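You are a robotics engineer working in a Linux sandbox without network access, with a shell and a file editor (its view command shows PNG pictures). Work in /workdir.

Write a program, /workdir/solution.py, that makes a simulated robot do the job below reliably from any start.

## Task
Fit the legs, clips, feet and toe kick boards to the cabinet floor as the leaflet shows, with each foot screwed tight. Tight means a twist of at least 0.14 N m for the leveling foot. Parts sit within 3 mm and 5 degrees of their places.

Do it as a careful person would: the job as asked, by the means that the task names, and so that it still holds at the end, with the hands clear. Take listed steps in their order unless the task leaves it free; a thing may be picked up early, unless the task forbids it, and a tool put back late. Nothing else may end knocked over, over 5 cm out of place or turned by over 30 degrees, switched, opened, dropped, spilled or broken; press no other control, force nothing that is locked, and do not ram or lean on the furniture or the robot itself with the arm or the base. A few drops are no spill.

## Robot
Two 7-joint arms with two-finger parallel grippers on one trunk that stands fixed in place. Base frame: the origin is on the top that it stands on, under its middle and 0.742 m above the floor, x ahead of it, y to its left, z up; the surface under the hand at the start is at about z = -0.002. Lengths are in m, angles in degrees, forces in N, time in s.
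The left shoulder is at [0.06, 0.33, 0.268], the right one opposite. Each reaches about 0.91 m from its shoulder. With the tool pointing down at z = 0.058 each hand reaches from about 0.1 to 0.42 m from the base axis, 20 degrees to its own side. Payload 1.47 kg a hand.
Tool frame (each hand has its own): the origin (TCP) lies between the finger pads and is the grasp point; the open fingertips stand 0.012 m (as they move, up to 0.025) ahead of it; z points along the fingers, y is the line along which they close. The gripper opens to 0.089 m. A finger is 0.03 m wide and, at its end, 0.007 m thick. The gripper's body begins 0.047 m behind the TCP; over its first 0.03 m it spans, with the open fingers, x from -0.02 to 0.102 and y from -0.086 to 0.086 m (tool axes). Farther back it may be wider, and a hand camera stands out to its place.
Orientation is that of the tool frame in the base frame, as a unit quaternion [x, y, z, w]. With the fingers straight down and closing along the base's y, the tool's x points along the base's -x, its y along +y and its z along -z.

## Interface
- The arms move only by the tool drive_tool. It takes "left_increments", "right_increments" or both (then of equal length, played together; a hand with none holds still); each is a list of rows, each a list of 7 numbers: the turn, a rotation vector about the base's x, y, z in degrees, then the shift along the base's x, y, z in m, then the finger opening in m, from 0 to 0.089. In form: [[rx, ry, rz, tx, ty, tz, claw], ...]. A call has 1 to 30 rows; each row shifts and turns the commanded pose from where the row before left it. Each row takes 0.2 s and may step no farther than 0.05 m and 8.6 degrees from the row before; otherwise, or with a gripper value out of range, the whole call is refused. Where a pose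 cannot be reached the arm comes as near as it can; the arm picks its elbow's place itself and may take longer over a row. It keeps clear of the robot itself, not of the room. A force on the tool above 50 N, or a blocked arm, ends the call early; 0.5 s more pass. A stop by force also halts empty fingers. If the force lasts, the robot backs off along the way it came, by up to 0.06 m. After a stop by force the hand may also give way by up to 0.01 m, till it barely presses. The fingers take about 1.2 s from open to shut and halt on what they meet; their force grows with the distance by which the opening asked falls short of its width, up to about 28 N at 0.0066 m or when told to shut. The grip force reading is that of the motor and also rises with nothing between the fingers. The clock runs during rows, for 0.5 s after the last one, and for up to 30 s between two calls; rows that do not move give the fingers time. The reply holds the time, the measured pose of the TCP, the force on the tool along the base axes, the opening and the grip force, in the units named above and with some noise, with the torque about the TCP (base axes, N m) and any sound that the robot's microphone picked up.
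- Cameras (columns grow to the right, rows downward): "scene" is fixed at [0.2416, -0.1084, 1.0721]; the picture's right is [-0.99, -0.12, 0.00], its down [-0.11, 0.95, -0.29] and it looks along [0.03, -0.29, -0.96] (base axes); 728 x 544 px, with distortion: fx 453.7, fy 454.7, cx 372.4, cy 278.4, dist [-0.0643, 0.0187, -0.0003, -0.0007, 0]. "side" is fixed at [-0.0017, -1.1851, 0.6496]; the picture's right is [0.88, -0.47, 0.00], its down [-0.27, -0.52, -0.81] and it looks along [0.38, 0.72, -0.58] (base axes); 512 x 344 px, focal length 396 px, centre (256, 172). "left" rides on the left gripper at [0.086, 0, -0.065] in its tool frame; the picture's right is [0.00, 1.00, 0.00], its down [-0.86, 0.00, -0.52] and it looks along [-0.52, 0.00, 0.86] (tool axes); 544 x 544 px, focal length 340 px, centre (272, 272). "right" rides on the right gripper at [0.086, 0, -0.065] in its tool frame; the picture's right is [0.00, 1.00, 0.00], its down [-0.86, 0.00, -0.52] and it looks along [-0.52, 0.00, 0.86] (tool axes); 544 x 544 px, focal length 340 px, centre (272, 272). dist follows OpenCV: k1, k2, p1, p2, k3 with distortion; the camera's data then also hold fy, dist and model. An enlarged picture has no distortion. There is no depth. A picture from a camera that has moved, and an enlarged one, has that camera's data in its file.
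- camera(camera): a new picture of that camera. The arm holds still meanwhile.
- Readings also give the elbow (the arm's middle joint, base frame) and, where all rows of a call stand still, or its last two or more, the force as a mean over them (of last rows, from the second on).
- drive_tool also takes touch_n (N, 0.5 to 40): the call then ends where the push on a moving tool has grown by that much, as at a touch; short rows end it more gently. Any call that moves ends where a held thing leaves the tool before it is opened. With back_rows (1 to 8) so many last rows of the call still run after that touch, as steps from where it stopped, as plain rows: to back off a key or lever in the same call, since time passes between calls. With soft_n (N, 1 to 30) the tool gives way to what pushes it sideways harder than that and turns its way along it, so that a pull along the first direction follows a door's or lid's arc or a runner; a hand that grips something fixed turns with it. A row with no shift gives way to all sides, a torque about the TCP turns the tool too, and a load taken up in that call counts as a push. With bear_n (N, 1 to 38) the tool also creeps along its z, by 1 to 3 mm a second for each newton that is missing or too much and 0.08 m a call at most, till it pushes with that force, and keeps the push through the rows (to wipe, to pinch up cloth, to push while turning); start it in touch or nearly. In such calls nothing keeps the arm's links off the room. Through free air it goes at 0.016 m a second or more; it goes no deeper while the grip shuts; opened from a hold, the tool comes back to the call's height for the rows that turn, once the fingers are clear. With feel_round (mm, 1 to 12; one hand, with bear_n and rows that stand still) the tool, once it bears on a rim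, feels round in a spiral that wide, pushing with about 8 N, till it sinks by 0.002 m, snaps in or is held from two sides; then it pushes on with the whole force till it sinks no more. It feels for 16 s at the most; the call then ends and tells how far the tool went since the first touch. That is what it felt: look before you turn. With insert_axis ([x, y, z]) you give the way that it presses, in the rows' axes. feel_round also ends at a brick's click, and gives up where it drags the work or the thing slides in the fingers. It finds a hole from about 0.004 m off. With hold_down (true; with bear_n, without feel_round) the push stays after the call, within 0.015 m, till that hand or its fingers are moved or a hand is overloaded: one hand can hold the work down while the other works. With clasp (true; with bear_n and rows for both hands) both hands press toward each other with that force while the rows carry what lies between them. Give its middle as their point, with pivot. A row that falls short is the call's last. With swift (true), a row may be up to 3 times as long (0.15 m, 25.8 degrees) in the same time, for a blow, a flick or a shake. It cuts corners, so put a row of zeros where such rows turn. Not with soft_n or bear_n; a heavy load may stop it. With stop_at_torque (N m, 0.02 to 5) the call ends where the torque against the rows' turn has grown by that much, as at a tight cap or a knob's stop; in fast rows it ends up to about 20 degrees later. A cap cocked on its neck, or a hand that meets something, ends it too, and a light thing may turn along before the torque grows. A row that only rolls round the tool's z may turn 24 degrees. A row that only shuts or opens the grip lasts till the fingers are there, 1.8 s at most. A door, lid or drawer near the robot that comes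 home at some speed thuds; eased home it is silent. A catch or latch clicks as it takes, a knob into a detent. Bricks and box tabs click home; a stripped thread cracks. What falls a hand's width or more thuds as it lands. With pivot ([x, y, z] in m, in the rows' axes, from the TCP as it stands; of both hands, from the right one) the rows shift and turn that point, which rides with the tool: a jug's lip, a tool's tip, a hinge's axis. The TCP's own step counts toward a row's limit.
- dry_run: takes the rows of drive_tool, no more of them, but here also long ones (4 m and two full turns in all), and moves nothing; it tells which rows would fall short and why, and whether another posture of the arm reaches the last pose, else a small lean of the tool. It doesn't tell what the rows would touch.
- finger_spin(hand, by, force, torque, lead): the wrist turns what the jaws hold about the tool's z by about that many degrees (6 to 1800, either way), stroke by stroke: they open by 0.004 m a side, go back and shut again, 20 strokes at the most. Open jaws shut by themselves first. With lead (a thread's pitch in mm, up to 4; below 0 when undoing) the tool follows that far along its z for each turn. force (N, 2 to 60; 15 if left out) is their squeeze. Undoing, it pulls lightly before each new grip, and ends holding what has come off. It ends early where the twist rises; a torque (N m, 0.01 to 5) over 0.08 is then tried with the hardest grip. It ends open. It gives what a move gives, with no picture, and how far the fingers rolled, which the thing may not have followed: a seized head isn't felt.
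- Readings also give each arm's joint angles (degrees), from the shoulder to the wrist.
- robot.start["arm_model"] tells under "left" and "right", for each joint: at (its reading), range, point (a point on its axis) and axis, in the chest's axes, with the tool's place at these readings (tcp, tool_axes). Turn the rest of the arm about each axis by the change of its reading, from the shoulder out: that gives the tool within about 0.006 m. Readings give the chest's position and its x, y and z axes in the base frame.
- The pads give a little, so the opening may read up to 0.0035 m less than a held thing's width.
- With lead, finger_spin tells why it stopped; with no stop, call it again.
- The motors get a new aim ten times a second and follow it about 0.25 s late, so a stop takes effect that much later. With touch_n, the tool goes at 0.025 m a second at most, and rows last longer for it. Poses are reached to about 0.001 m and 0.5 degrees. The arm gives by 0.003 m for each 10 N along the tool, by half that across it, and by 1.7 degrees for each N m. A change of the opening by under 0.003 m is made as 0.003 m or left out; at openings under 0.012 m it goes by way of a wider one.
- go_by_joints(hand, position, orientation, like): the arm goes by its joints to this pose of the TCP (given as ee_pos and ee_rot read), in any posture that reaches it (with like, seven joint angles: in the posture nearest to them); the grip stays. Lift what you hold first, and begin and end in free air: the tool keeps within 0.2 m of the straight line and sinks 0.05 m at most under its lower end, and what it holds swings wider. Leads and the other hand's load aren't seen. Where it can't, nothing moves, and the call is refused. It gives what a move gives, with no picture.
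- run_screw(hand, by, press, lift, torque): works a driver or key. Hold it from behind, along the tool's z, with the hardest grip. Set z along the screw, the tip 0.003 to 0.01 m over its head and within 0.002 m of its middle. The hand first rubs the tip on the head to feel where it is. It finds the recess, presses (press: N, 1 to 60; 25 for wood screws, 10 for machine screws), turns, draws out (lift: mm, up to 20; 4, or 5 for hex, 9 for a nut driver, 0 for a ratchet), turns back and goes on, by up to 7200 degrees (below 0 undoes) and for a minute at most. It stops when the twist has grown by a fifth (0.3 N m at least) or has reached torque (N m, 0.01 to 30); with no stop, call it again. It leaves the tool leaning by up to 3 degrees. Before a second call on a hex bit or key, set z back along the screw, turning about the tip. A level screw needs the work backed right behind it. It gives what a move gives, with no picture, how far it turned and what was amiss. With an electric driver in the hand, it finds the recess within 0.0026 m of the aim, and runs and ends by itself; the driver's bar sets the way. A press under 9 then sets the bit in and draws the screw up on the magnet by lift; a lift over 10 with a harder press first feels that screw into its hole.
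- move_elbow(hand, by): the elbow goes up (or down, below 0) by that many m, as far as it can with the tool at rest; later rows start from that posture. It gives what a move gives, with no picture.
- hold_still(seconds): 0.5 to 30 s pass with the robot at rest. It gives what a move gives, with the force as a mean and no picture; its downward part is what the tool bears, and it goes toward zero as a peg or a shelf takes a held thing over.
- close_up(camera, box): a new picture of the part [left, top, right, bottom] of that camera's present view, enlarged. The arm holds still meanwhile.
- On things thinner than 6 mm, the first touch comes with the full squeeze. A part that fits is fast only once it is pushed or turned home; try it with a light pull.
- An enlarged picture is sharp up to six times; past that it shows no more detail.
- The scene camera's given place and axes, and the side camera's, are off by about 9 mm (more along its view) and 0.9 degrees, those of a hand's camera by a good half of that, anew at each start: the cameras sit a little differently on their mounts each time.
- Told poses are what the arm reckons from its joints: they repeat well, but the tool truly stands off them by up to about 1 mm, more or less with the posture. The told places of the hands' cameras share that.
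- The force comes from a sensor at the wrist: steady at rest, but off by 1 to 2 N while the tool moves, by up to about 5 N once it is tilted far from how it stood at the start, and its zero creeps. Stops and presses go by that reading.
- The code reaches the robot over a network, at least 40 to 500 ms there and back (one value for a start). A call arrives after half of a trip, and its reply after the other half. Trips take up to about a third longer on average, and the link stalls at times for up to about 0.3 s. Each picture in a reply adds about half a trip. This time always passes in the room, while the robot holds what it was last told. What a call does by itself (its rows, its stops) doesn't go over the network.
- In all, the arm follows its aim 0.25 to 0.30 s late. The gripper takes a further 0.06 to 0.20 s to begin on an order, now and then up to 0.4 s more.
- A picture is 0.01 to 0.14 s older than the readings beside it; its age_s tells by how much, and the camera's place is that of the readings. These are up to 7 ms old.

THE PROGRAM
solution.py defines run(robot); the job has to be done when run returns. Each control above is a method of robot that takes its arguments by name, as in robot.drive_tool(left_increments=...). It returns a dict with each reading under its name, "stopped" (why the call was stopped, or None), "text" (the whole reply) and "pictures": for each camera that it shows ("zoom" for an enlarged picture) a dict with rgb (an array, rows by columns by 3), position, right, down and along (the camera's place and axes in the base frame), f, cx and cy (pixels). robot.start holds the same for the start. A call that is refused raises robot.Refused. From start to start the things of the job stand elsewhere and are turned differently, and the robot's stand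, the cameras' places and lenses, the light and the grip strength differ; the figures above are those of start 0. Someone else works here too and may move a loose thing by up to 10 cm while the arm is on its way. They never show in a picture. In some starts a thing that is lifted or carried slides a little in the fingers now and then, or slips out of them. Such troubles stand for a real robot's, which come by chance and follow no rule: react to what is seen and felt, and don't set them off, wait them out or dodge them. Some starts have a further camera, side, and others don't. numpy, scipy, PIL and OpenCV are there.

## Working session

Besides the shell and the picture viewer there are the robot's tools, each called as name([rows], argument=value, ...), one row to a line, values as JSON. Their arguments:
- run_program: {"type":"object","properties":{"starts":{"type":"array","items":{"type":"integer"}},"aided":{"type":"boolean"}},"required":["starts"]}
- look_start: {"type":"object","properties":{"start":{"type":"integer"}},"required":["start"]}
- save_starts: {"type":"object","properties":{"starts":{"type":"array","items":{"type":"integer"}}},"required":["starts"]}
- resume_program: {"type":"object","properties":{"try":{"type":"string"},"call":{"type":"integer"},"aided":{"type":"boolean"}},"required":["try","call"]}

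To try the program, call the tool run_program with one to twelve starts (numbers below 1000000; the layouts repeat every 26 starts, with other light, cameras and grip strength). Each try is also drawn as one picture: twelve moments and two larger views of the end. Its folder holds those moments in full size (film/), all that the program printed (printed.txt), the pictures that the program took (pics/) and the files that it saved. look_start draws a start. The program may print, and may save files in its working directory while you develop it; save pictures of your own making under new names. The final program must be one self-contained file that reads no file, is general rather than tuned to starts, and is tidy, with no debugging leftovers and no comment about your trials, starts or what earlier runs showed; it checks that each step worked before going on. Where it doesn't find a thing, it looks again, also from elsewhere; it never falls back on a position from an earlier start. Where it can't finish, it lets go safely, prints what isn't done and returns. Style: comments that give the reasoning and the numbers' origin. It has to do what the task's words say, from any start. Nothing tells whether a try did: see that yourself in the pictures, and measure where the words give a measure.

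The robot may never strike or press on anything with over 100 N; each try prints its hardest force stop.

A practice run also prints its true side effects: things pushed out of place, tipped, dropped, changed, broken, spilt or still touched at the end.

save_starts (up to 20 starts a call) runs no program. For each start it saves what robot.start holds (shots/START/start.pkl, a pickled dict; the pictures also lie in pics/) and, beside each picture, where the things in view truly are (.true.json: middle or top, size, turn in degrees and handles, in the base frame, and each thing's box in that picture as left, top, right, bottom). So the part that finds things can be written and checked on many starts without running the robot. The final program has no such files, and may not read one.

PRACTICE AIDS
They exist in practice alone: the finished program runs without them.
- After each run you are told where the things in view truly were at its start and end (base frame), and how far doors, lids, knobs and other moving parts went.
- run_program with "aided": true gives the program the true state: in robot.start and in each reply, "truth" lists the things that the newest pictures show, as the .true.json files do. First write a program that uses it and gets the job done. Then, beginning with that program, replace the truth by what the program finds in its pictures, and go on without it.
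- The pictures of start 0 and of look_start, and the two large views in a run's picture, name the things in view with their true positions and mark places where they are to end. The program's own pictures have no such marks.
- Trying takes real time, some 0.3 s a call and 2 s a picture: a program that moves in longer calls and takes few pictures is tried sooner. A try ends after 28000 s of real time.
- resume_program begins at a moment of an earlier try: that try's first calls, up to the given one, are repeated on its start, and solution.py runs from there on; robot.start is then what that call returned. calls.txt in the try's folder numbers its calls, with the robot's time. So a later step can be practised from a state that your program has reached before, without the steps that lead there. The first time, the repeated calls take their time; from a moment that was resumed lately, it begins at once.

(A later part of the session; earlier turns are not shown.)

```bash
cd /workdir && cat src/00_head.py src/10_geometry.py src/20_arm.py src/30_parts.py
```

```text
"""Fits legs, clips, feet and toe kick boards to the cabinet floor.

Lengths are in mm and angles in degrees; only the calls to the robot are in metres.
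A pose is a 4 x 4 matrix.
"""
import contextlib
import functools
import itertools
from collections import namedtuple
from operator import itemgetter

import cv2
import numpy as np
from numpy.linalg import det, inv, norm
from scipy.ndimage import distance_transform_edt
from scipy.sparse.csgraph import dijkstra
from scipy.spatial.transform import Rotation

first = itemgetter(0)


class Setback(Exception):
    """A step did not work; the message says what was seen or felt."""


class Refusal(Setback):
    """A move could not be made, and no harm was done."""
# ---------------------------------------------------------------- geometry

def shift(x=0.0, y=0.0, z=0.0):
    pose = np.eye(4)
    pose[:3, 3] = x, y, z
    return pose


def turn(axis, degrees):
    """A turn about 'x', 'y' or 'z'; an array of angles gives a stack of poses."""
    angle = np.radians(degrees)
    i, j = {'x': (1, 2), 'y': (2, 0), 'z': (0, 1)}[axis]
    pose = np.zeros(np.shape(angle) + (4, 4)) + np.eye(4)
    pose[..., i, i] = pose[..., j, j] = np.cos(angle)
    pose[..., j, i] = np.sin(angle)
    pose[..., i, j] = -np.sin(angle)
    return pose


def down(yaw, lean=0.0):
    """The tool pointing down with its camera toward `yaw`, then leant about its closing axis."""
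    return turn('z', yaw) @ turn('x', 180) @ turn('y', lean)


def apply(pose, points):
    return points @ np.swapaxes(pose[..., :3, :3], -1, -2) + pose[..., None, :3, 3]


def moved(pose, step):
    """The pose after a step: a shift, then a rotation vector about its origin, in base axes."""
    after = pose.copy()
    after[:3, 3] += step[:3]
    after[:3, :3] = Rotation.from_rotvec(step[3:], degrees=True).as_matrix() @ pose[:3, :3]
    return after


def step_to(start, end):
    """The step that `moved` needs to get from one pose to another."""
    rotation = Rotation.from_matrix(end[:3, :3] @ start[:3, :3].T)
    return np.concatenate([end[:3, 3] - start[:3, 3], rotation.as_rotvec(degrees=True)])


def apart(a, b):
    return norm(a[:3, 3] - b[:3, 3])


def heading(pose):
    return np.degrees(np.arctan2(pose[1, 0], pose[0, 0]))


def unit(vectors):
    return vectors / (norm(vectors, axis=-1, keepdims=True) + 1e-9)


class Block(namedtuple('Block', 'pose half round')):
    """A box with these half sizes or, if round, the cylinder along z that fills it."""

    def at(self, pose):
        return Block(pose @ self.pose, self.half, self.round)

    def local(self, points):
        return (points - self.pose[:3, 3]) @ self.pose[:3, :3]

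    def distance(self, points):
        """Signed distance of the points from the surface."""
        local = self.local(points)
        out = np.abs(local) - self.half
        if self.round:
            out[..., 1] = norm(local[..., :2], axis=-1) - self.half[0]
            out = out[..., 1:]
        return norm(np.maximum(out, 0), axis=-1) + np.minimum(out.max(-1), 0)

    def hides(self, points, eye, swell):
        """Which points the block, grown by `swell`, hides from the eye."""
        start = self.local(points)
        ray = self.local(eye) - start + 1e-9
        half = np.maximum(self.half + swell, 0.01)
        enter = (-np.sign(ray) * half - start) / ray
        leave = (np.sign(ray) * half - start) / ray
        if self.round:
            square = (ray[:, :2] ** 2).sum(1)
            nearest = -(start * ray)[:, :2].sum(1) / square
            inside = nearest ** 2 - ((start[:, :2] ** 2).sum(1) - half[0] ** 2) / square
            chord = np.sqrt(np.maximum(inside, 0))
            enter[:, 0], leave[:, 0] = nearest - chord, nearest + chord
        return np.maximum(enter.max(1), 0) < np.minimum(leave.min(1), 1)


def box(length, width, low, high, x=0.0, y=0.0):
    return Block(shift(x, y, (low + high) / 2), np.array([length, width, high - low]) / 2, False)


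def cylinder(diameter, low, high, x=0.0, y=0.0):
    return box(diameter, diameter, low, high, x, y)._replace(round=True)


FAR = 60.0  # A clearance above this makes no difference to any choice.


def clearance(centres, radii, blocks):
    """For each set of balls (sets x balls x 3), its least distance from the blocks, up to FAR."""
    least = np.full(centres.shape[:2], FAR)
    low = centres.min(0) - radii[:, None] - FAR
    high = centres.max(0) + radii[:, None] + FAR
    for block in blocks:
        middle, span = block.pose[:3, 3], np.abs(block.pose[:3, :3]) @ block.half
        near = ((low < middle + span) & (high > middle - span)).all(1)
        if near.any():
            gaps = block.distance(centres[:, near]) - radii[near]
            least[:, near] = np.minimum(least[:, near], gaps)
    return least.min(1)
# ---------------------------------------------------------------- the robot's build

# From each joint to the next, the last to the TCP; the joints turn about z and y by turns.
# These and the ranges (less a few degrees) are those of robot.start["arm_model"]. Joint 6 stays
# above zero, though: at -12 the wrist is singular, and the robot carries nothing through there.
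LINKS = np.array([[0, 0, 0], [0, 0, 0], [0, 0, 293], [52.5, 0, 0], [-77.5, 0, 342.5],
                  [0, 0, 0], [-76, 0, 247]])
LOWEST = np.array([-172, -112, -172, 0, -172, 2, -172])
HIGHEST = np.array([172, 114, 172, 181, 172, 174, 172])
WIDEST = 89.0


def rod(start, end, radius):
    """Balls (x, y, z, radius) that fill a rod with round ends."""
    count = int(norm(np.subtract(end, start)) / radius + 1.99)
    return np.c_[np.linspace(start, end, count), np.full(count, radius)]


# The shell round each joint's frame, sized from pictures of the arms.
SHELLS = [np.vstack(rods) for rods in (
    [rod((0, 0, -230), (0, 0, 0), 51)],
    [rod((0, 35, 0), (0, 70, 0), 48), rod((0, 70, 37), (0, 70, 110), 48),
     rod((0, 35, 140), (0, 0, 160), 48)],
    [rod((0, 0, -95), (0, 0, -55), 46), rod((26, 0, -27), (52, 0, 0), 46)],
    [rod((0, -70, 0), (-77, -68, 60), 45), rod((-77, -33, 75), (-77, 0, 90), 44),
     rod((-77, 0, 125), (-77, 0, 190), 44)],
    [rod((0, -35, -140), (0, -70, -110), 32), rod((0, -72, -85), (0, -75, -30), 32),
     rod((0, -60, 0), (0, 20, 0), 43)],
    [rod((-38, 0, 0), (-76, 0, -10), 41), rod((-76, 0, 20), (-76, 0, 110), 41)])]


def fingertip(opening):
    """How far the fingertips stand ahead of the TCP: they swing on 54.7 mm links."""
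    return np.sqrt(54.7 ** 2 - (opening / 2 - 9.5) ** 2) - 30


def hand_balls(opening):
    """The gripper as balls in the tool frame, sized from the task's text and from pictures."""
    half, tip = opening / 2, fingertip(opening)
    swing = np.arcsin((half - 9.5) / 54.7) + np.radians(22)
    knuckle = np.array([0, np.sin(swing), np.cos(swing)])
    finger = [rod((-11.5, half + 3.5, tip - 3.5), (11.5, half + 3.5, tip - 3.5), 4)]
    finger += [rod((-9, half + 6.5, tip - back), (9, half + 6.5, tip - back), 7)
               for back in (14, 24, 34)]
    finger += [rod((-6, half + 11, tip - 48), (6, half + 11, tip - 48), 9),
               rod((0, half + 21, tip - 58), (0, 35, -94) + 50 * knuckle, 10),
               rod((0, 35, -94) + 38 * knuckle, (0, 35, -94) + 26 * knuckle, 10)]
    body = [rod((x, -38, -62), (x, 38, -62), 16) for x in (-9, 9)]
    body += [rod((0, -24, -85), (0, 24, -85), 30), rod((0, -20, -120), (0, 20, -120), 32),
             rod((-36, 0, -92), (-36, 0, -106), 22), rod((0, -44, -162), (0, 44, -162), 14),
             rod((39, 0, -121), (78, 0, -93), 9), rod((26, 0, -66), (62, 0, -74), 19),
             [[95, 0, -81, 24]]]
    return np.vstack([np.vstack(finger), np.vstack(finger) * [1, -1, 1, 1], *body])


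def ball_gap(a, a_radii, b, b_radii):
    """The least gap between two sets of balls, for each of several postures."""
    squares = ((a ** 2).sum(2)[:, :, None] + (b ** 2).sum(2)[:, None]
               - 2 * a @ b.transpose(0, 2, 1))
    return (np.sqrt(np.abs(squares)) - a_radii[:, None] - b_radii).min((1, 2))


class Arm:
    """One arm: its kinematics, and what it was last told."""

    def __init__(self, name, side):
        self.name, self.side = name, side
        self.shoulder = np.array([60, 330 * side, 268.0])
        # Both arms are built alike, but the left one reads its roll joints the other way round.
        self.signs = np.array([-side, 1, -side, 1, -side, 1, -side])
        self.parked = np.array([95.0 * side, -20, 0, 115, 0, 85, 0])  # High up, out to its side.
        self.opening = WIDEST
        self.held = self.grip = None  # What it holds, and how.
        self.refused = []  # Postures to which the robot found no way.

    def read(self, reply):
        def reading(key):
            return np.array(reply[f'{self.name}_{key}'], float)
        self.tool = shift(*1000 * reading('ee_pos'))
        self.tool[:3, :3] = Rotation.from_quat(reading('ee_rot')).as_matrix()
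        self.joints = reading('joint angles') * self.signs
        self.force, self.torque = reading('force'), reading('torque')
        self.width = 1000 * float(reading('gripper_width'))

    def frames(self, postures):
        """Postures x 7 poses, one for each joint; the last is the tool's."""
        postures = np.atleast_2d(postures) + [0, 0, 0, 0, 0, 0, 180]
        chain = [shift(*self.shoulder)]
        for j, link in enumerate(LINKS):
            chain.append(chain[-1] @ shift(*link) @ turn('zy'[j % 2], postures[:, j]))
        return np.stack(chain[1:], 1)

    def shells(self, frames, joints=range(6)):
        """Centres and radii of the balls round these joints."""
        centres = [apply(frames[:, j], SHELLS[j][:, :3]) for j in joints]
        return np.concatenate(centres, 1), np.concatenate([SHELLS[j][:, 3] for j in joints])

    def load(self):
        """The hand and what it holds, as balls in the tool frame."""
        balls = hand_balls(self.width)
        if self.held:
            return np.vstack([balls, self.held.kind.balls(inv(self.grip.tool))])
        return balls

    def balls(self):
        """The whole arm where it stands, as balls."""
        centres, radii = self.shells(self.frames(self.joints))
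        hand = hand_balls(self.width)
        return np.vstack([np.c_[centres[0], radii],
                          np.c_[apply(self.tool, hand[:, :3]), hand[:, 3]]])

    def postures(self, tool):
        """All postures that reach a pose. With the last joint set, the rest is closed form."""
        q7 = np.arange(-168, 169, 4.0)
        wrist = tool @ turn('z', -q7 - 180) @ shift(*-LINKS[6])
        reach = wrist[:, :3, 3] - self.shoulder
        upper, lower = LINKS[2] + LINKS[3], LINKS[4]
        with np.errstate(invalid='ignore'):
            bend = np.arccos(((reach ** 2).sum(1) - upper @ upper - lower @ lower)
                             / (2 * norm(upper) * norm(lower)))
            q4 = np.degrees(bend + np.arccos(unit(upper) @ unit(lower)))
            # The line from shoulder to wrist is known in the forearm's frame and in the wrist's;
            # joints 5 and 6 have to turn the one into the other.
            a = turn('y', -q4)[:, :3, :3] @ upper + lower
            b = np.einsum('nji,nj->ni', wrist[:, :3, :3], reach)
            spread = np.arccos(a[:, 2] / np.hypot(b[:, 0], b[:, 2]))
        found = []
        for flip, over in itertools.product((1, -1), repeat=2):
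            q6 = np.degrees(flip * spread - np.arctan2(b[:, 0], b[:, 2]))
            c = np.einsum('nij,nj->ni', turn('y', q6)[:, :3, :3], b)
            q5 = np.degrees(np.arctan2(a[:, 1], a[:, 0]) - np.arctan2(c[:, 1], c[:, 0]))
            rest = wrist @ turn('y', -q6) @ turn('z', -q5) @ turn('y', -q4)
            three = np.degrees([np.arctan2(over * rest[:, 1, 2], over * rest[:, 0, 2]),
                                over * np.arccos(np.clip(rest[:, 2, 2], -1, 1)),
                                np.arctan2(over * rest[:, 2, 1], -over * rest[:, 2, 0])])
            found.append(np.stack([*three, q4, q5, q6, q7], 1))
        found = (np.vstack(found) + 180) % 360 - 180
        return found[((found > LOWEST + 1) & (found < HIGHEST - 1)).all(1)]

    def follow(self, posture, end):
        """The postures on a straight tool move, which drive_tool makes with the least joint
        motion; None where the arm would lose its way (stretched out, or a joint at its stop)."""
        frames = self.frames(posture)[0]
        start = frames[6]
        step = step_to(start, end)
        count = int(max(norm(step[:3]) / 15, norm(step[3:]) / 10)) + 1
        path = [posture]
        for share in [*np.arange(1, count + 1) / count, 1]:
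            axes = np.array([frames[j, :3, 2 - j % 2] for j in range(7)])
            levers = (frames[6, :3, 3] - frames[:, :3, 3]) / 1000
            jacobian = np.c_[np.cross(axes, levers), axes].T
            miss = step_to(frames[6], moved(start, share * step))
            change = np.linalg.pinv(jacobian) @ np.r_[np.degrees(miss[:3] / 1000), miss[3:]]
            path.append(path[-1] + change)
            if np.abs(change).max() > 20 or (np.clip(path[-1], LOWEST, HIGHEST) != path[-1]).any():
                return None
            frames = self.frames(path[-1])[0]
# ---------------------------------------------------------------- the things of the job

def edges_of(block, rounding=0.0, hollow=False):
    """Points on a block's edges: each with the normals of the two faces that meet there, the
    radius by which the edge is rounded, and whether it shows other than as an outline.
    Of a hollow, only the rim round its mouth is given."""
    x, y, z = np.eye(3)
    core = block.half - rounding
    rows = []
    if block.round:
        around = turn('z', np.linspace(0, 360, int(10 + block.half[0]), False))[:, :3, 0]
        for out, up in itertools.product(around, (z,) if hollow else (z, -z)):
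            rows.append([*(out + up) * core, *(-out if hollow else out), *up, rounding, 1])
        if not hollow:
            for a, b, height in itertools.product((x, -x), (y, -y), (-0.6, -0.2, 0.2, 0.6)):
                rows.append([*z * core * height, *a, *b, block.half[0], 0])
    else:
        for a, b in itertools.combinations((x, -x, y, -y, -z, z), 2):
            along = np.cross(a, b) * core
            if along.any() and (b is z or not hollow):
                count = int(1.7 * norm(along) ** 0.5)
                for share in (2 * np.arange(count) + 1) / count - 1:
                    rows.append([*(a + b) * core + 0.93 * share * along,
                                 *(-a if hollow else a), *b, rounding, 1])
    rows = np.array(rows)
    rotation = block.pose[:3, :3].T
    return np.c_[apply(block.pose, rows[:, :3]), rows[:, 3:6] @ rotation,
                 rows[:, 6:9] @ rotation, rows[:, 9:]]


def square_ring(outer, inner, low, high):
    wall = box((outer - inner) / 2, outer, low, high, (outer + inner) / 4)
    return [wall.at(turn('z', angle)) for angle in (0, 90, 180, 270)]


class Kind:
    """The shape and looks of one kind of thing.

    marks: points on its top, by colour.  rests: the ways it can lie, as turns from upright.
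    tilts: from upright, when it leans; the search finds it from 20 degrees off one of these.
    spins: how many turns about its z leave it alike.  twins: moves that leave it nearly alike.
    """

    def __init__(self, name, count, colour, blocks, edges, holes=(), marks=None, rests=(),
                 tilts=(), spins=1, twins=()):
        self.name, self.count, self.colour, self.blocks = name, count, colour, blocks
        self.spins, self.twins = spins, twins
        edges = np.vstack(edges)
        # Where one block carries on another's face there is no edge to be seen.
        beside = edges[:, :3] + (edges[:, 9:10] + 0.6) * edges[:, 3:6] - 0.3 * edges[:, 6:9]
        self.edges = np.vstack([edges[self.distance(beside) > 0],
                                *[edges_of(hole, hollow=True) for hole in holes]])
        self.skin = np.vstack([edges_of(block)[:, :3] for block in blocks])
        low, high = self.skin.min(0), self.skin.max(0)
        self.middle, self.size = (low + high) / 2, (high - low).max()
        self.rests = [self.resting(rest) for rest in (np.eye(4), *rests)]
        self.layings = [self.resting(rest) for rest in (np.eye(4), *rests) if not rest[2, 3]]
        self.leanings = self.layings + [self.resting(turn('y', tilt) @ turn('z', spin))
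                                        for tilt in tilts for spin in range(0, 360 // spins, 45)]
        self.grain = max(3.0, self.size / 55)  # The step of the coarse search.
        # Random points, brought to the surface along the slope of the distance.
        points = np.random.default_rng(0).uniform(low - 2, high + 2, (9000, 3))
        for hole in holes:
            points = points[(hole.distance(points) > 2) | (not hole.round)]
        points = points[np.abs(self.distance(points) - 1) < 1][:400]
        depth = self.distance(points)[:, None]
        normals = unit(self.distance(points[:, None] + 0.01 * np.eye(3)) - depth)
        self.marks = {colour: (points - depth * normals, normals)}
        for key, at in (marks or {}).items():
            self.marks[key] = np.array(at, float), np.tile([0, 0, 1], (len(at), 1))

    def distance(self, points):
        return np.min([block.distance(points) for block in self.blocks], 0)

    def resting(self, rotation):
        """Its pose when turned like this on a table, with its middle over the origin."""
        x, y, _ = rotation[:3, :3] @ self.middle
        return shift(-x, -y, -(self.skin @ rotation[2, :3]).min()) @ rotation

    def outline(self, pose, eye):
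        """The edge points that show from the eye, and the way out across each edge."""
        eye = apply(inv(pose), eye)[0]
        centres, a, b, radii, creases = np.split(self.edges, [3, 6, 9, 10], 1)
        sight = unit(eye - centres)
        faces = sum((normal * sight).sum(1, keepdims=True) > 0 for normal in (a, b))
        across = unit(np.cross(np.cross(a, b), sight))
        across *= np.sign((across * (a + b)).sum(1, keepdims=True) + 1e-9)
        out = np.where(faces == 1, across, unit(a + b))
        points = centres + radii * out
        hidden = self.hides(np.vstack([points + out, centres + (radii + 0.7) * (a + b) * creases]),
                            eye).reshape(2, -1).all(0)
        shows = ((faces == 1) | (faces * creases == 2))[:, 0] & ~hidden
        return apply(pose, points[shows]), across[shows] @ pose[:3, :3].T

    def tops(self, colour, pose, eye):
        """The marks that face up and show from the eye. Side faces mirror the green mat."""
        points, normals = self.marks[colour]
        points = (points + 0.5 * normals)[normals @ pose[2, :3] > 0.4]
        return apply(pose, points[~self.hides(points, apply(inv(pose), eye)[0])])

    def hides(self, points, eye):
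        return np.any([block.hides(points, eye, 0.2) for block in self.blocks], 0)

    def balls(self, pose):
        return np.c_[apply(pose, self.skin[::2]), np.zeros(len(self.skin[::2]))]


# All sizes were measured in close-ups of the parts. Each kind's frame is under its middle when
# it stands upright; the clip's is under the middle of its square.
SOCKETS = [shift(x, y, 21) for x in (-90, 90) for y in (-52.3, 52.3)]
EYE = 33.0  # From the middle of a clip's square to its eye, along x.
PIN = 16.0  # From a board's mid-plane to its pins, along y.


def make_floor():
    panel, plate, socket = box(260, 230, 0, 18), box(68, 50, -3, 0), box(42, 42, 0, 18)
    screws = [cylinder(7, 0, 1, x).at(place) for place in SOCKETS for x in (-28, 28)]
    blocks = [panel, *[block.at(place) for place in SOCKETS for block in (plate, socket)]]
    marks = {'wood': list(itertools.product((-120, -30, 30, 120), (-105, 0, 105), [18])),
             'black': [place[:3, 3] + [x, y, 9] for place in SOCKETS
                       for x in (-12, 12) for y in (-12, 12)]}
    return Kind('cabinet floor', 1, 'wood', blocks, [edges_of(block) for block in blocks], screws,
                marks, spins=2)


def make_leg():
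    bar = box(30, 30, 0, 85)
    return Kind('leg', 4, 'grey', [bar], [edges_of(bar, 1.5)],
                holes=[cylinder(19.5, 84, 85), cylinder(16.5, 60, 84.6)],
                rests=[turn('y', 90)], tilts=(25, 50, 72), spins=4)


def make_clip():
    neck, eye = box(8, 10, 0, 14, 23), cylinder(15.6, 0, 14, EYE)
    edges = [edges_of(block) for block in (box(40.2, 40.2, 0, 14), neck, eye)]
    flip = shift(z=14) @ turn('x', 180)
    holes = [hole.at(side) for side in (np.eye(4), flip)
             for hole in (box(31.2, 31.2, 0, 14), cylinder(8.2, 0, 13.6, EYE))]
    return Kind('clip', 4, 'white', [*square_ring(40.2, 31.2, 0, 14), neck, eye], edges, holes,
                rests=[turn('y', -90), turn('x', 90), turn('x', -90)], tilts=(30, 62))


def make_foot():
    head, stem, tip = cylinder(43.8, 22.5, 35), cylinder(14.6, 3, 22.5), cylinder(9, 0, 3)
    # It can also lie on rim and tip, stand on its rim like a wheel, or lie on its head.
    return Kind('foot', 4, 'black', [head, stem, tip], [edges_of(head, 1), edges_of(stem, 1)],
                rests=[shift(z=5), turn('y', 51), turn('y', 90), turn('y', 180)],
                tilts=(25, 120, 150), spins=24)


def make_board():
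    plank = box(260, 12, 0, 90)
    brackets = [box(10, 14.5, 38, 42, x, 13.25) for x in (-90, 90)]
    pins = [cylinder(6, 21, 38, x, PIN) for x in (-90, 90)]
    return Kind('board', 2, 'black', [plank, *brackets, *pins],
                [edges_of(block) for block in (plank, *brackets)],
                rests=[shift(z=5), turn('x', 90)], twins=[shift(12), shift(-12), turn('z', 180)])


def make_holder():
    bar = box(44, 260, 0, 26)
    holes = [cylinder(18, 5, 26, 0, y) for y in (-108, -36, 36, 108)]
    return Kind('foot holder', 1, 'wood', [bar], [edges_of(bar)], holes, spins=2,
                twins=[shift(y=72), shift(y=-72)])


def make_stand():
    rails = [box(150, 15, 0, 17, 0, y) for y in (-14.5, 14.5)]
    return Kind('board stand', 2, 'wood', rails, [edges_of(rail) for rail in rails], spins=2)


def make_leaflet():
    base = box(420, 193, 0, 3)
    sheet = box(420, 3, 0, 302).at(shift(y=-95, z=1) @ turn('x', -29))
    ribs = [box(4, 96 - y, 0, 1.6 * (y + 96), x, (96 + y) / 2)
            for x in (-140, 140) for y in (-50, 0, 30)]
    return Kind('leaflet', 4, 'white', [base, sheet, *ribs], [edges_of(base), edges_of(sheet)],
                twins=[turn('z', a) @ shift(x) for a in (180, 0) for x in (0, 35, -35)])


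FLOOR, LEG, CLIP, FOOT, BOARD = make_floor(), make_leg(), make_clip(), make_foot(), make_board()
HOLDER, STAND, LEAFLET = make_holder(), make_stand(), make_leaflet()

# Where the leaflet puts each part, in the cabinet floor's frame and in the leaflet's order: the
# clips lie on the sockets with their eyes to the long edges, and the boards' pins drop into these.
SEATS = {LEG: SOCKETS,
         CLIP: [place @ shift(z=18) @ turn('z', 90 * np.sign(place[1, 3])) for place in SOCKETS],
         FOOT: [place @ shift(z=65) for place in SOCKETS],
         BOARD: [turn('z', side) @ shift(0, -52.3 - EYE - PIN, 18) for side in (0, 180)]}
# How far above its seat each part meets the mouth of socket, leg or eye.
ENTRY = {LEG: 18, CLIP: 67, FOOT: 20, BOARD: 14}


class Thing:
    def __init__(self, kind, pose):
        self.kind, self.pose = kind, pose
        self.seat = None  # Once it is set in: its place in the cabinet floor's frame.
        self.home = False  # Whether it was felt to be right down, or tight.
        self.missed = False  # Whether a look from above has failed to show it.
        self.sure = 0.0  # For a leg, the evidence that its hole is at the end it is taken to be.
        self.tries = []  # The arms and grips that were used on it, so that others get a turn.

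    def blocks(self):
        return [block.at(self.pose) for block in self.kind.blocks]

    def middle(self):
        return apply(self.pose, self.kind.middle)[0]
```

```bash
cd /workdir && cat src/40_vision.py src/45_scene.py
```

```text
# ---------------------------------------------------------------- seeing

# Colours as ranges of log(red / green), log(blue / green) and log(green), less the green mat's:
# that takes out the light and the camera's cast. Read from pictures of each material.
COLOURS = {'mat': ((-0.10, -0.05, -1.0), (0.05, 0.03, 0.4)),
           'wood': ((0.18, -0.45, -0.8), (0.50, -0.14, 0.8)),
           'black': ((0.13, 0.03, -3.0), (0.25, 0.14, 0.05)),
           'grey': ((0.11, 0.06, -0.1), (0.22, 0.14, 0.5)),
           'white': ((0.12, -0.02, 0.35), (0.25, 0.17, 1.2))}
COLOUR_FADE = np.float32([0.06, 0.05, 0.3])  # Beyond its range a colour fades out over this.
ABOVE = np.array([0, 0, 3000.0])
CORNERS = np.array(list(itertools.product((-1, 1), repeat=3)))


def tones(rgb):
    red, green, blue = cv2.split(np.log(cv2.GaussianBlur(np.float32(rgb), (0, 0), 0.9) + 4))
    # Near the top of the scale (log 259 = 5.55) things are brighter than they read.
    return np.dstack([red - green, blue - green, green + 2 * np.maximum(green - 5.4, 0)])


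def faint(brightness):
    """The step in grey levels that counts as half an edge; the grain makes a third of it."""
    return 3 + 0.065 * brightness


def sample(image, pixels):
    """The image at these sub-pixel places (a 2D array of them)."""
    return cv2.remap(image, np.float32(pixels), None, cv2.INTER_LINEAR,
                     borderMode=cv2.BORDER_REPLICATE)


def told_pose(picture):
    pose = shift(*1000 * np.array(picture['position']))
    axes = np.array([picture['right'], picture['down'], picture['along']]).T
    pose[:3, :3] = Rotation.from_matrix(axes).as_matrix()
    return pose


class Camera:
    """A hand's camera: where it is said to sit, how far it is off that, and how it shows the mat."""

    def __init__(self, picture, tool):
        self.mount = inv(tool) @ told_pose(picture)
        self.error = np.eye(4)
        self.mats = []

    def mat_tone(self, tone):
        """The cast stays the same, but the exposure changes from picture to picture."""
        tone = tone[::4, ::4]
        green = (tone[..., 0] + tone[..., 1] < -0.18) & (tone[..., 0] < -0.06)
        if green.mean() > 0.15 or not self.mats:
            self.mats.append(np.median(tone[green], 0))
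        return np.float32([*np.median(self.mats, 0)[:2], self.mats[-1][2]])


class View:
    """A picture, with the robot's own parts (balls) marked in it."""

    def __init__(self, picture, camera, balls):
        self.camera, self.told = camera, told_pose(picture)
        # The told centre counts from the picture's corner, OpenCV from its first pixel's middle.
        self.f, self.centre = picture['f'], np.array([picture['cx'], picture['cy']]) - 0.5
        self.shape = picture['rgb'].shape[1::-1]
        tone = tones(picture['rgb'])
        self.tone = tone - camera.mat_tone(tone)
        # Grey parts can be just as bright as the mat, so hue gets more weight than brightness.
        mix = np.float32([[0.33, 0.33, 0.33], [1.5, -1.5, 0], [0, -0.8, 0.8]])
        self.image = cv2.GaussianBlur(np.float32(picture['rgb']), (0, 0), 0.7) @ mix.T
        self.balls = balls
        self.mark_robot()

    def mark_robot(self):
        self.robot_depth = np.full(self.tone.shape[:2], 1e4, np.float32)
        pixels, depths = self.project(self.balls[:, :3])
        for i in np.argsort(-depths):
            radius = 1.15 * self.balls[i, 3]
            if depths[i] > 2 * radius and np.abs(pixels[i]).max() < 5000:
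                cv2.circle(self.robot_depth, tuple(map(int, pixels[i])),
                           int(radius * self.f / depths[i]), float(depths[i]), -1)

    def pose(self):
        return self.told @ self.camera.error

    def project(self, points):
        pose = self.pose()
        local = (points - pose[:3, 3]) @ pose[:3, :3]
        return local[..., :2] / np.maximum(local[..., 2:], 1) * self.f + self.centre, local[..., 2]

    def sees(self, points, blocks=()):
        """Which points are in the picture and hidden neither by the robot nor by these blocks."""
        pixels, depths = self.project(points)
        seen = ((pixels > 4) & (pixels < np.subtract(self.shape, 5))).all(1) & (depths > 20)
        if seen.any():
            seen &= depths < sample(self.robot_depth, pixels[None].round())[0]
            eye, middle = self.pose()[:3, 3], points.mean(0)
            line, spread = unit(middle - eye), norm(points - middle, axis=1).max()
            for block in blocks:
                off = block.pose[:3, 3] - eye
                if norm(off - off @ line * line) < spread + norm(block.half):
                    seen &= ~block.hides(points, eye, -0.5)
        return seen

    def likeness(self, colour, pixels=None):
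        """From 0 to 1, how well the picture has this colour: all over, or at these places."""
        tone = self.tone if pixels is None else sample(self.tone, pixels)
        low, high = np.float32(COLOURS[colour])
        beyond = np.maximum(low - tone, tone - high) / COLOUR_FADE
        return np.clip(1 - np.maximum(np.maximum(beyond[..., 0], beyond[..., 1]), beyond[..., 2]),
                       0, 1)

    def outline(self, kind, pose, blocks):
        if not self.sees(apply(pose, kind.skin[::7])).any():
            return (), ()
        points, across = kind.outline(pose, self.pose()[:3, 3])
        seen = self.sees(points, blocks)
        return points[seen], across[seen]

    def evidence(self, kind, known, table):
        """For the coarse search, a small picture and the matrix that projects into it. It holds
        the kind's colour, the heading of level edges (as cosine and sine of twice the angle) and
        a weight, which is 0 on the robot and on what the known things account for."""
        weight = self.robot_depth > 5000
        for thing in known:
            covered = np.zeros(weight.shape, np.uint8)
            for block in thing.blocks():
                pixels, depths = self.project(apply(block.pose, block.half * CORNERS))
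                if depths.min() > 10 and block.pose[2, 3] > table:
                    cv2.fillConvexPoly(covered, cv2.convexHull(np.int32(pixels)), 1)
            if kind.colour not in thing.kind.marks and thing.kind is not LEAFLET:
                covered[cv2.dilate(self.likeness(kind.colour), np.ones((7, 7))) > 0.5] = 0
            weight &= cv2.dilate(covered, np.ones((3, 3))) == 0
        pose = self.pose()
        size = min(int(self.shape[0] * (pose[2, 3] - table) / self.f * 2 / kind.grain), 544)
        scale = size / self.shape[0]
        image, like, weight = (cv2.resize(np.float32(each), None, fx=scale, fy=scale,
                                          interpolation=cv2.INTER_AREA)
                               for each in (self.image, self.likeness(kind.colour), weight))
        f, (cx, cy) = self.f * scale, (self.centre + 0.5) * scale - 0.5
        v, u = np.indices(like.shape, np.float32)[..., None]
        du, dv = cv2.Sobel(image, -1, 1, 0) / 4, cv2.Sobel(image, -1, 0, 1) / 4
        right, down, along = np.complex64(pose[0, :3] + 1j * pose[1, :3])
        edge = ((du * right + dv * down - (du * (u - cx) + dv * (v - cy)) / f * along) ** 2).sum(2)
        edge /= np.abs(edge) + faint(image[..., 0]) ** 2
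        return (np.float32(np.dstack([like, edge.real, edge.imag, weight > 0]) * weight[..., None]),
                np.array([[f, 0, cx], [0, f, cy], [0, 0, 1]]) @ inv(pose)[:3])

    def find_edges(self, points, across, colour, reach):
        """For each point: how far across (mm) the picture's edge is, how clear it is (0 to 1)
        and how large a pixel is there. Near edges with the thing's colour inside are preferred."""
        pixel = self.project(points)[1] / self.f
        reach = np.maximum(reach, 2.5 * pixel)
        count = int(np.clip(np.median(reach / pixel), 5, 30))
        steps = np.arange(-count - 1, count + 2) / count
        offsets = steps * reach[:, None]
        pixels = self.project(points[:, None] + offsets[..., None] * across[:, None])[0]
        # The contrast over two pixels, averaged along the edge to quieten the grain.
        way = unit(pixels[:, -1:] - pixels[:, :1])
        side = 2 * way[..., ::-1] * [1, -1]
        span = way * np.maximum(reach / count / pixel, 1)[:, None, None]
        contrast = norm(sum(sample(self.image, pixels + k * side + span)
                            - sample(self.image, pixels + k * side - span)
                            for k in (-1, 0, 1)), axis=2) / 3
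        before, here, after = contrast[:, :-2], contrast[:, 1:-1], contrast[:, 2:]
        weak = faint(sample(self.image, pixels[:, 1:-1])[..., 0])
        clear = (here >= before) * (here > after) * here ** 2 / (here ** 2 + weak ** 2)
        inside = self.likeness(colour, pixels[:, 1:-1] - 1.5 * span)
        pick = (clear * (0.5 + inside) * np.exp(-1.5 * steps[1:-1] ** 2)).argmax(1)
        pick = np.arange(len(points)), pick
        peak = (before - after)[pick] / (2 * (before + after - 2 * here)[pick] - 1e-6)
        return offsets[:, 1:-1][pick] + np.clip(peak, -1, 1) * reach / count, clear[pick], pixel


def bare(points, views):
    """At which of these points two or more views show the mat."""
    return sum(view.likeness('mat', view.project(points[None])[0])[0] * view.sees(points)
               for view in views) > 1.5


def levers(frame, points, across):
    """How far each point goes across its edge for a unit step in each of a frame's six ways."""
    points, across = (points - frame[:3, 3]) @ frame[:3, :3], across @ frame[:3, :3]
    return np.c_[across, np.radians(np.cross(points, across))]


def fit(kind, pose, views, blocks, play, reaches, frame=None, cameras=()):
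    """Moves a thing till its edges lie on those in the views (Gauss-Newton), and returns its pose.

    play: how far off it may be in the six ways of `frame` (by default level, at its middle).
    reaches: how far to look for edges in each round.  cameras: their errors are fitted too.
    """
    frame = shift(*Thing(kind, pose).middle()) if frame is None else frame
    # The task gives a hand camera's error as about 5 mm and 0.5 degrees.
    firmness = np.concatenate([play, *[(4, 4, 4, 0.5, 0.5, 0.5)] * len(cameras)]) ** -2.0
    state = np.concatenate([np.zeros(6), *[step_to(np.eye(4), each.error) for each in cameras]])
    in_frame = inv(frame) @ pose
    for reach in reaches:
        rows, misses, weights, scales = [], [], [], []
        for view in views:
            points, across = view.outline(kind, pose, blocks)
            if len(points) < 8:
                continue
            miss, clear, pixel = view.find_edges(points, across, kind.colour, reach)
            rows.append(np.hstack([levers(frame, points, across),
                                   *[-levers(view.pose(), points, across) * (each is view.camera)
                                     for each in cameras]]))
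            misses.append(miss)
            # An edge is found to about a pixel, and the shapes are right to about 0.3 mm.
            weights.append(clear / (pixel ** 2 + 0.3 ** 2))
            scales.append(np.maximum(reach / 3, 0.7 * pixel))
        if not rows:
            break
        rows = np.vstack(rows)
        misses, weights, scales = map(np.concatenate, (misses, weights, scales))
        step = np.zeros(len(state))
        for width in (3, 1.5, 1, 1):  # Edges that disagree with the rest count less and less.
            weighted = rows.T * weights / (1 + ((misses - rows @ step) / scales / width) ** 2) ** 2
            step = np.linalg.solve(weighted @ rows + np.diag(firmness),
                                   weighted @ misses - firmness * state)
        state += step
        pose = frame @ moved(np.eye(4), state[:6]) @ in_frame
        for camera, error in zip(cameras, state[6:].reshape(-1, 6)):
            camera.error = moved(np.eye(4), error)
    return pose


def edge_match(kind, pose, views, blocks, rough=False):
    """From 0 to 1, how much of the thing's outline the views show in place."""
    slack = kind.grain * (0.75 if rough else 0.25)
    # Edges are summed by their heading, so that one long line doesn't pass for a whole outline.
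    # A handful of points proves nothing either, so ten misses are added.
    found, wanted = np.zeros((2, 2)), 5 * np.eye(2)
    for view in views:
        points, across = view.outline(kind, pose, blocks)
        if len(points) >= 8:
            miss, clear, pixel = view.find_edges(points, across, kind.colour, 2 * slack)
            hits = clear * np.exp(-0.5 * (miss / np.maximum(pixel, slack)) ** 2)
            found += across[:, :2].T * hits @ across[:, :2]
            wanted += across[:, :2].T @ across[:, :2]
    return np.sqrt(abs(det(found)) / det(wanted))


def match(kind, pose, views, blocks, rough=False):
    """From 0 to 1, how well the views show the thing there: edges in place, and colours right."""
    views = [view for view in views if view.sees(apply(pose, kind.skin[::7])).any()]
    shares = []
    for colour in kind.marks:
        values = []
        for view in views:
            marks = kind.tops(colour, pose, view.pose()[:3, 3])
            marks = marks[view.sees(marks, blocks)]
            if len(marks):
                values.extend(view.likeness(colour, view.project(marks[None])[0])[0])
        shares += [np.mean(values)] if values else []
    return edge_match(kind, pose, views, blocks, rough) * np.mean(shares or [0])


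def guesses(kind, views, known, table, area, rests):
    """For each of these ways for a thing to lie, its likeliest poses in an area (two corners).

    The views are laid over each other on level planes. On the plane through a real edge or top
    face they agree, and there the thing's outline is tried at each place and heading.
    """
    grain = kind.grain
    rim = int(kind.size * 0.75 / grain) + 2
    low = np.array(area[0]) - rim * grain
    nx, ny = (np.subtract(area[1], area[0]) / grain).astype(int) + 1
    evidence = [view.evidence(kind, known, table) for view in views if rests]

    @functools.cache
    def plane(level):
        grid = np.array([[grain, 0, low[0]], [0, grain, low[1]],
                         [0, 0, table + level * grain], [0, 0, 1]])
        *sums, weight = cv2.split(sum(
            cv2.warpPerspective(image, lens @ grid, (nx + 2 * rim, ny + 2 * rim),
                                flags=cv2.INTER_LINEAR | cv2.WARP_INVERSE_MAP)
            for image, lens in evidence))
        return np.array(sums) / (weight + 0.5)

    def at(points):
        for i, j, level in np.round(points / grain).astype(int) + [rim, rim, 0]:
            yield plane(level)[:, j:j + ny, i:i + nx]

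    for rest in rests:
        points, across = kind.outline(rest, ABOVE)
        tops = kind.tops(kind.colour, rest, ABOVE)[:24]
        some = np.random.default_rng(0).permutation(len(points))[:70]
        period = 360 / kind.spins if abs(rest[2, 2]) > 0.99 else 360
        best, best_yaw = np.zeros((2, ny, nx), np.float32)
        for yaw in np.arange(0, period, np.degrees(3 * grain / kind.size)):
            spin = turn('z', yaw)
            angles = np.float32(2 * (np.arctan2(across[some, 1], across[some, 0]) + np.radians(yaw)))
            edges = sum(cell[1] * np.cos(angle) + cell[2] * np.sin(angle)
                        for cell, angle in zip(at(apply(spin, points[some])), angles)) / len(some)
            score = edges * sum(cell[0] for cell in at(apply(spin, tops))) / len(tops)
            best_yaw[score > best] = yaw
            best = np.maximum(best, score)
        peaks = np.argwhere((best == cv2.dilate(best, np.ones((7, 7)))) & (best > 0.04))
        yield [shift(area[0][0] + i * grain, area[0][1] + j * grain, table)
               @ turn('z', float(best_yaw[j, i])) @ rest
               for j, i in peaks[np.argsort(-best[tuple(peaks.T)])[:80]]]
# ---------------------------------------------------------------- what is where

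# What stands on the table at the robot's own place, sized from pictures: the camera pole with
# its foot and bracket, and each arm's flange and cable plug.
FIXTURES = [cylinder(104, -20, 48, -5), box(185, 56, -20, 104, -30),
            cylinder(46, 0, 1000).at(shift(-8, 0, 100) @ turn('y', -11.7))]
FIXTURES += [block for y in (-330, 330)
             for block in (cylinder(128, -20, 25, 60, y), box(70, 70, -20, 110, -5, y))]

IN_REACH = (-160, -1200), (560, 1200)  # As far as the arms get with the tool down.
SPREAD = 640  # The work mat reaches this far to either side of the cabinet floor.
CONVINCING = 0.3  # Real things match by 0.4 to 0.8, chance likenesses by less than this.
ON_TABLE = 1, 1, 0, 0, 0, 1  # In which of the six ways a thing on the table can be off.


class Scene:
    """The things on the table, as last seen."""

    def __init__(self):
        self.things = []
        self.table = 0.0
        self.floor = self.mat = None
        self.unseen = [box(600, 2400, 0, 275, 740)]  # Room for leaflets, till they are found.

    def all(self, kind):
        return [thing for thing in self.things if thing.kind is kind]

    def loose(self, kind):
        return [thing for thing in self.all(kind) if thing.seat is None]

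    def free_seats(self, kind):
        return [seat for seat in SEATS[kind]
                if not any(thing.seat is seat for thing in self.things)]

    def blocks(self, *without):
        return FIXTURES + self.unseen + [block for thing in self.things if thing not in without
                                         for block in thing.blocks()]

    def obstacles(self, *without):
        return self.blocks(*without) + [box(3000, 3000, -99, self.table - 1)]

    def skyline(self, *without, top=np.inf):
        """What long moves avoid: also the height of a board all over, since things get moved."""
        return self.blocks(*without) + [box(3000, 3000, -99, min(self.table + 100, top))]

    def gap(self, thing, pose):
        """How far a thing at this pose would be from all others."""
        skin = apply(pose, thing.kind.skin)
        return clearance(skin[None], np.zeros(len(skin)), self.blocks(thing))[0]

    @contextlib.contextmanager
    def supposing(self, things):
        """Lets these stand for all the things there are, to think ahead."""
        real, self.things = self.things, things
        yield
        self.things = real

    def area(self):
        """Two corners of the part of the table that goes with the cabinet floor."""
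        return np.clip(square(self.floor.middle(), SPREAD), *IN_REACH)

    def height(self, thing):
        """How far a part that is set in stands above its seat."""
        return thing.pose[2, 3] - self.floor.pose[2, 3] - thing.seat[2, 3]

    def forget(self, thing):
        """Drops a thing, and with a fitted one those that were on top of it."""
        self.things = [other for other in self.things if other is not thing and (
            thing.seat is None or other.seat is None or other.seat[2, 3] < thing.seat[2, 3]
            or not np.allclose(other.seat[:2, 3], thing.seat[:2, 3]))]

    def move(self, thing, pose):
        for fitted in self.things if thing is self.floor else ():
            if fitted.seat is not None:
                fitted.pose = pose @ inv(thing.pose) @ fitted.pose
        thing.pose = pose

    def tell_ends(self, thing, views):
        """Turns a leg's pose end for end, if on balance its hole has been seen at the other end.
        Old evidence is capped, so that one plain view from close by outweighs it."""
        if thing.kind is LEG:
            other, blocks = thing.pose @ shift(z=85) @ turn('y', 180), self.blocks(thing)
            thing.sure = (min(thing.sure, 2) + hole_evidence(thing.pose, views, blocks)
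                          - hole_evidence(other, views, blocks))
            if thing.sure < 0:
                thing.pose, thing.sure, thing.seat, thing.home = other, -thing.sure, None, False

    def confirm(self, thing, views):
        """Whether the views show a thing about where it was; if so, its pose is updated."""
        kind, blocks = thing.kind, self.blocks(thing)
        if thing.seat is None:
            score, pose = settle(kind, thing.pose, views, blocks)
        else:
            score, pose = settle_over(kind, self.floor.pose @ thing.seat, views, blocks)
        if score > CONVINCING:
            self.move(thing, pose)
            self.tell_ends(thing, views)
            thing.home = thing.home and self.height(thing) < 4.5  # Heights are seen to 2 mm.
        # Fitted parts hide and shade each other, and one that was felt home needs less proof.
        return score > CONVINCING / (1 + thing.home)

    def sightings(self, thing, views):
        """How many of the views are near enough to a thing, and would show most of its top."""
        tops = thing.kind.tops(thing.kind.colour, thing.pose, thing.pose[:3, 3] + ABOVE)
        return sum(view.sees(tops, self.blocks(thing)).mean() > 0.6
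                   for view in views if apart(view.pose(), thing.pose) < 600)

    def refresh(self, views, area):
        """Drops what the views ought to show and don't, and searches for all that is missing."""
        floor = self.floor
        if not self.confirm(floor, views) and self.sightings(floor, views) > 1:
            near = square(floor.middle(), 150)
            for pose in next(guesses(FLOOR, views, [], self.table, near, FLOOR.rests))[:1]:
                score, pose = settle(FLOOR, pose, views, FIXTURES)
                if score > CONVINCING:
                    self.move(floor, pose @ turn('z', 180 * (pose[:, 0] @ floor.pose[:, 0] < 0)))
        for thing in list(self.things):
            # A fitted clip is mostly hidden, but it can go nowhere without its leg.
            stays = thing.kind in (FLOOR, LEAFLET) or (thing.kind is CLIP and thing.home)
            if not stays and self.sightings(thing, views) > 1 and not self.confirm(thing, views):
                self.forget(thing)
        for kind in SEATS:
            for seat in self.free_seats(kind):
                thing = Thing(kind, floor.pose @ seat)
                thing.seat = seat
                if self.lacks(kind) and self.confirm(thing, views):
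                    self.things.append(thing)
        for kind in BOARD, STAND, HOLDER, LEG, CLIP, FOOT:
            self.search(kind, views, area, fallen=kind in SEATS)

    def lacks(self, kind):
        return kind.count - len(self.all(kind))

    def taken(self, kind, pose):
        """Whether a known thing is already where this one would be."""
        tops = kind.tops(kind.colour, pose, pose[:3, 3] + ABOVE)
        alike = [block for thing in self.all(kind) for block in thing.blocks()]
        return (np.mean(clearance(tops[:, None], np.zeros(1), self.blocks()) < 2) > 0.3
                or np.mean(clearance(apply(pose, kind.skin)[:, None], np.zeros(1), alike) < 1) > 0.05)

    def lying(self, kind, views, area):
        """The likeliest poses, each after its match, for a thing that lies on the table."""
        blocks = self.blocks()
        for poses in guesses(kind, views, self.things, self.table, area, kind.rests):
            poses = [pose for pose in poses if not self.taken(kind, pose)][:15]
            poses[1:] = sorted(poses[1:], key=lambda pose: -match(kind, pose, views, blocks, True))
            for pose in poses[:self.lacks(kind) + 2]:
                best = settle(kind, pose, views, blocks)
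                for twin in kind.twins if best[0] > CONVINCING / 2 else ():
                    if apply(best[1] @ twin, kind.skin)[:, 2].min() > self.table - 5:
                        best = max(best, settle(kind, best[1] @ twin, views, blocks), key=first)
                yield best

    def leaning(self, kind, views, area):
        """The same for a part that leans on something or lies on top of it: on stand, cabinet
        floor or holder (17 to 26 mm high), or on a socket."""
        rests = [shift(z=level) @ rest for level in (0, 21, 39) for rest in kind.leanings]
        blocks = self.blocks()
        poses = [pose for each in guesses(kind, views, self.things, self.table, area, rests)
                 for pose in each[:3] if not self.taken(kind, pose)]
        poses.sort(key=lambda pose: -match(kind, pose, views, blocks, rough=True))
        return [lean(kind, pose, views, blocks) for pose in poses[:8]]

    def search(self, kind, views, area, fallen=False):
        """Adds the things of a kind that the views show and that aren't known yet."""
        lacking = None
        while self.lacks(kind) not in (0, lacking):  # Clear finds may crowd out faint ones.
            lacking, found = self.lacks(kind), list(self.lying(kind, views, area))
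            found += self.leaning(kind, views, area) if fallen else []
            for score, pose in sorted(found, key=first, reverse=True):
                if score > CONVINCING and self.lacks(kind) and not self.taken(kind, pose):
                    self.things.append(Thing(kind, pose))
                    self.tell_ends(self.things[-1], views)


def hole_evidence(pose, views, blocks):
    """How much the views speak for a hole in a leg's upper end (above 0), or against it."""
    grid = np.mgrid[-4:5:4, -11:12:2, 85:86].reshape(3, -1).T
    evidence = 0
    for view in views:
        sight = apply(inv(pose), view.pose()[:3, 3])[0] - [0, 0, 85]
        pixels = 16 * view.f * sight[2] / (sight @ sight)  # The narrow way across the 16 mm hole.
        # Three lines across the end face, square to the line of sight.
        points = apply(pose @ turn('z', 90 * (abs(sight[1]) > abs(sight[0]))), grid)
        if pixels > 4 and view.sees(points, blocks).all():
            tone = sample(view.tone, view.project(points.reshape(3, -1, 3))[0])[..., 2].mean(0)
            tone -= np.linspace(tone[:2].mean(), tone[-2:].mean(), len(tone))
            # The log brightness wavers by about 0.04 across a plain end, and by 0.3 across a hole.
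            evidence += min(10 * np.ptp(tone) - 1.4, 1) * min(pixels / 8, 4)
    return evidence


def settle(kind, pose, views, blocks):
    """From a rough pose on the table to the best one near it; returns its match first."""
    reaches = kind.grain * np.array([2, 1.5, 1, 0.5, 0.3])
    pose = fit(kind, pose, views, blocks, 3 * np.array(ON_TABLE) + 0.003, reaches)
    score = match(kind, pose, views, blocks)
    if kind in SEATS and score > CONVINCING / 2 and len(views) > 2:
        return max((score, pose), lean(kind, pose, views, blocks), key=first)
    return score, pose


def lean(kind, pose, views, blocks):
    """The same for a part that may lean on something. With three more ways to fit it always
    matches a bit better, so its match is marked down."""
    pose = fit(kind, pose, views, blocks, [6] * 6, kind.grain * np.array([2, 2, 1.5, 1, 0.5, 0.3]))
    return match(kind, pose, views, blocks) / 1.15, pose


def settle_over(kind, seated, views, blocks):
    """The same for a part in its seat, or anywhere on the straight way into it."""
    pose = max((seated @ shift(z=height) for height in range(0, ENTRY[kind], 4)),
               key=lambda pose: match(kind, pose, views, blocks, rough=True))
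    pose = fit(kind, pose, views, blocks, (0.3, 0.3, 1, 0.003, 0.003, 1), (5, 3, 2, 1, 1))
    return match(kind, pose, views, blocks), pose


def square(point, half):
    return point[:2] - half, point[:2] + half
```

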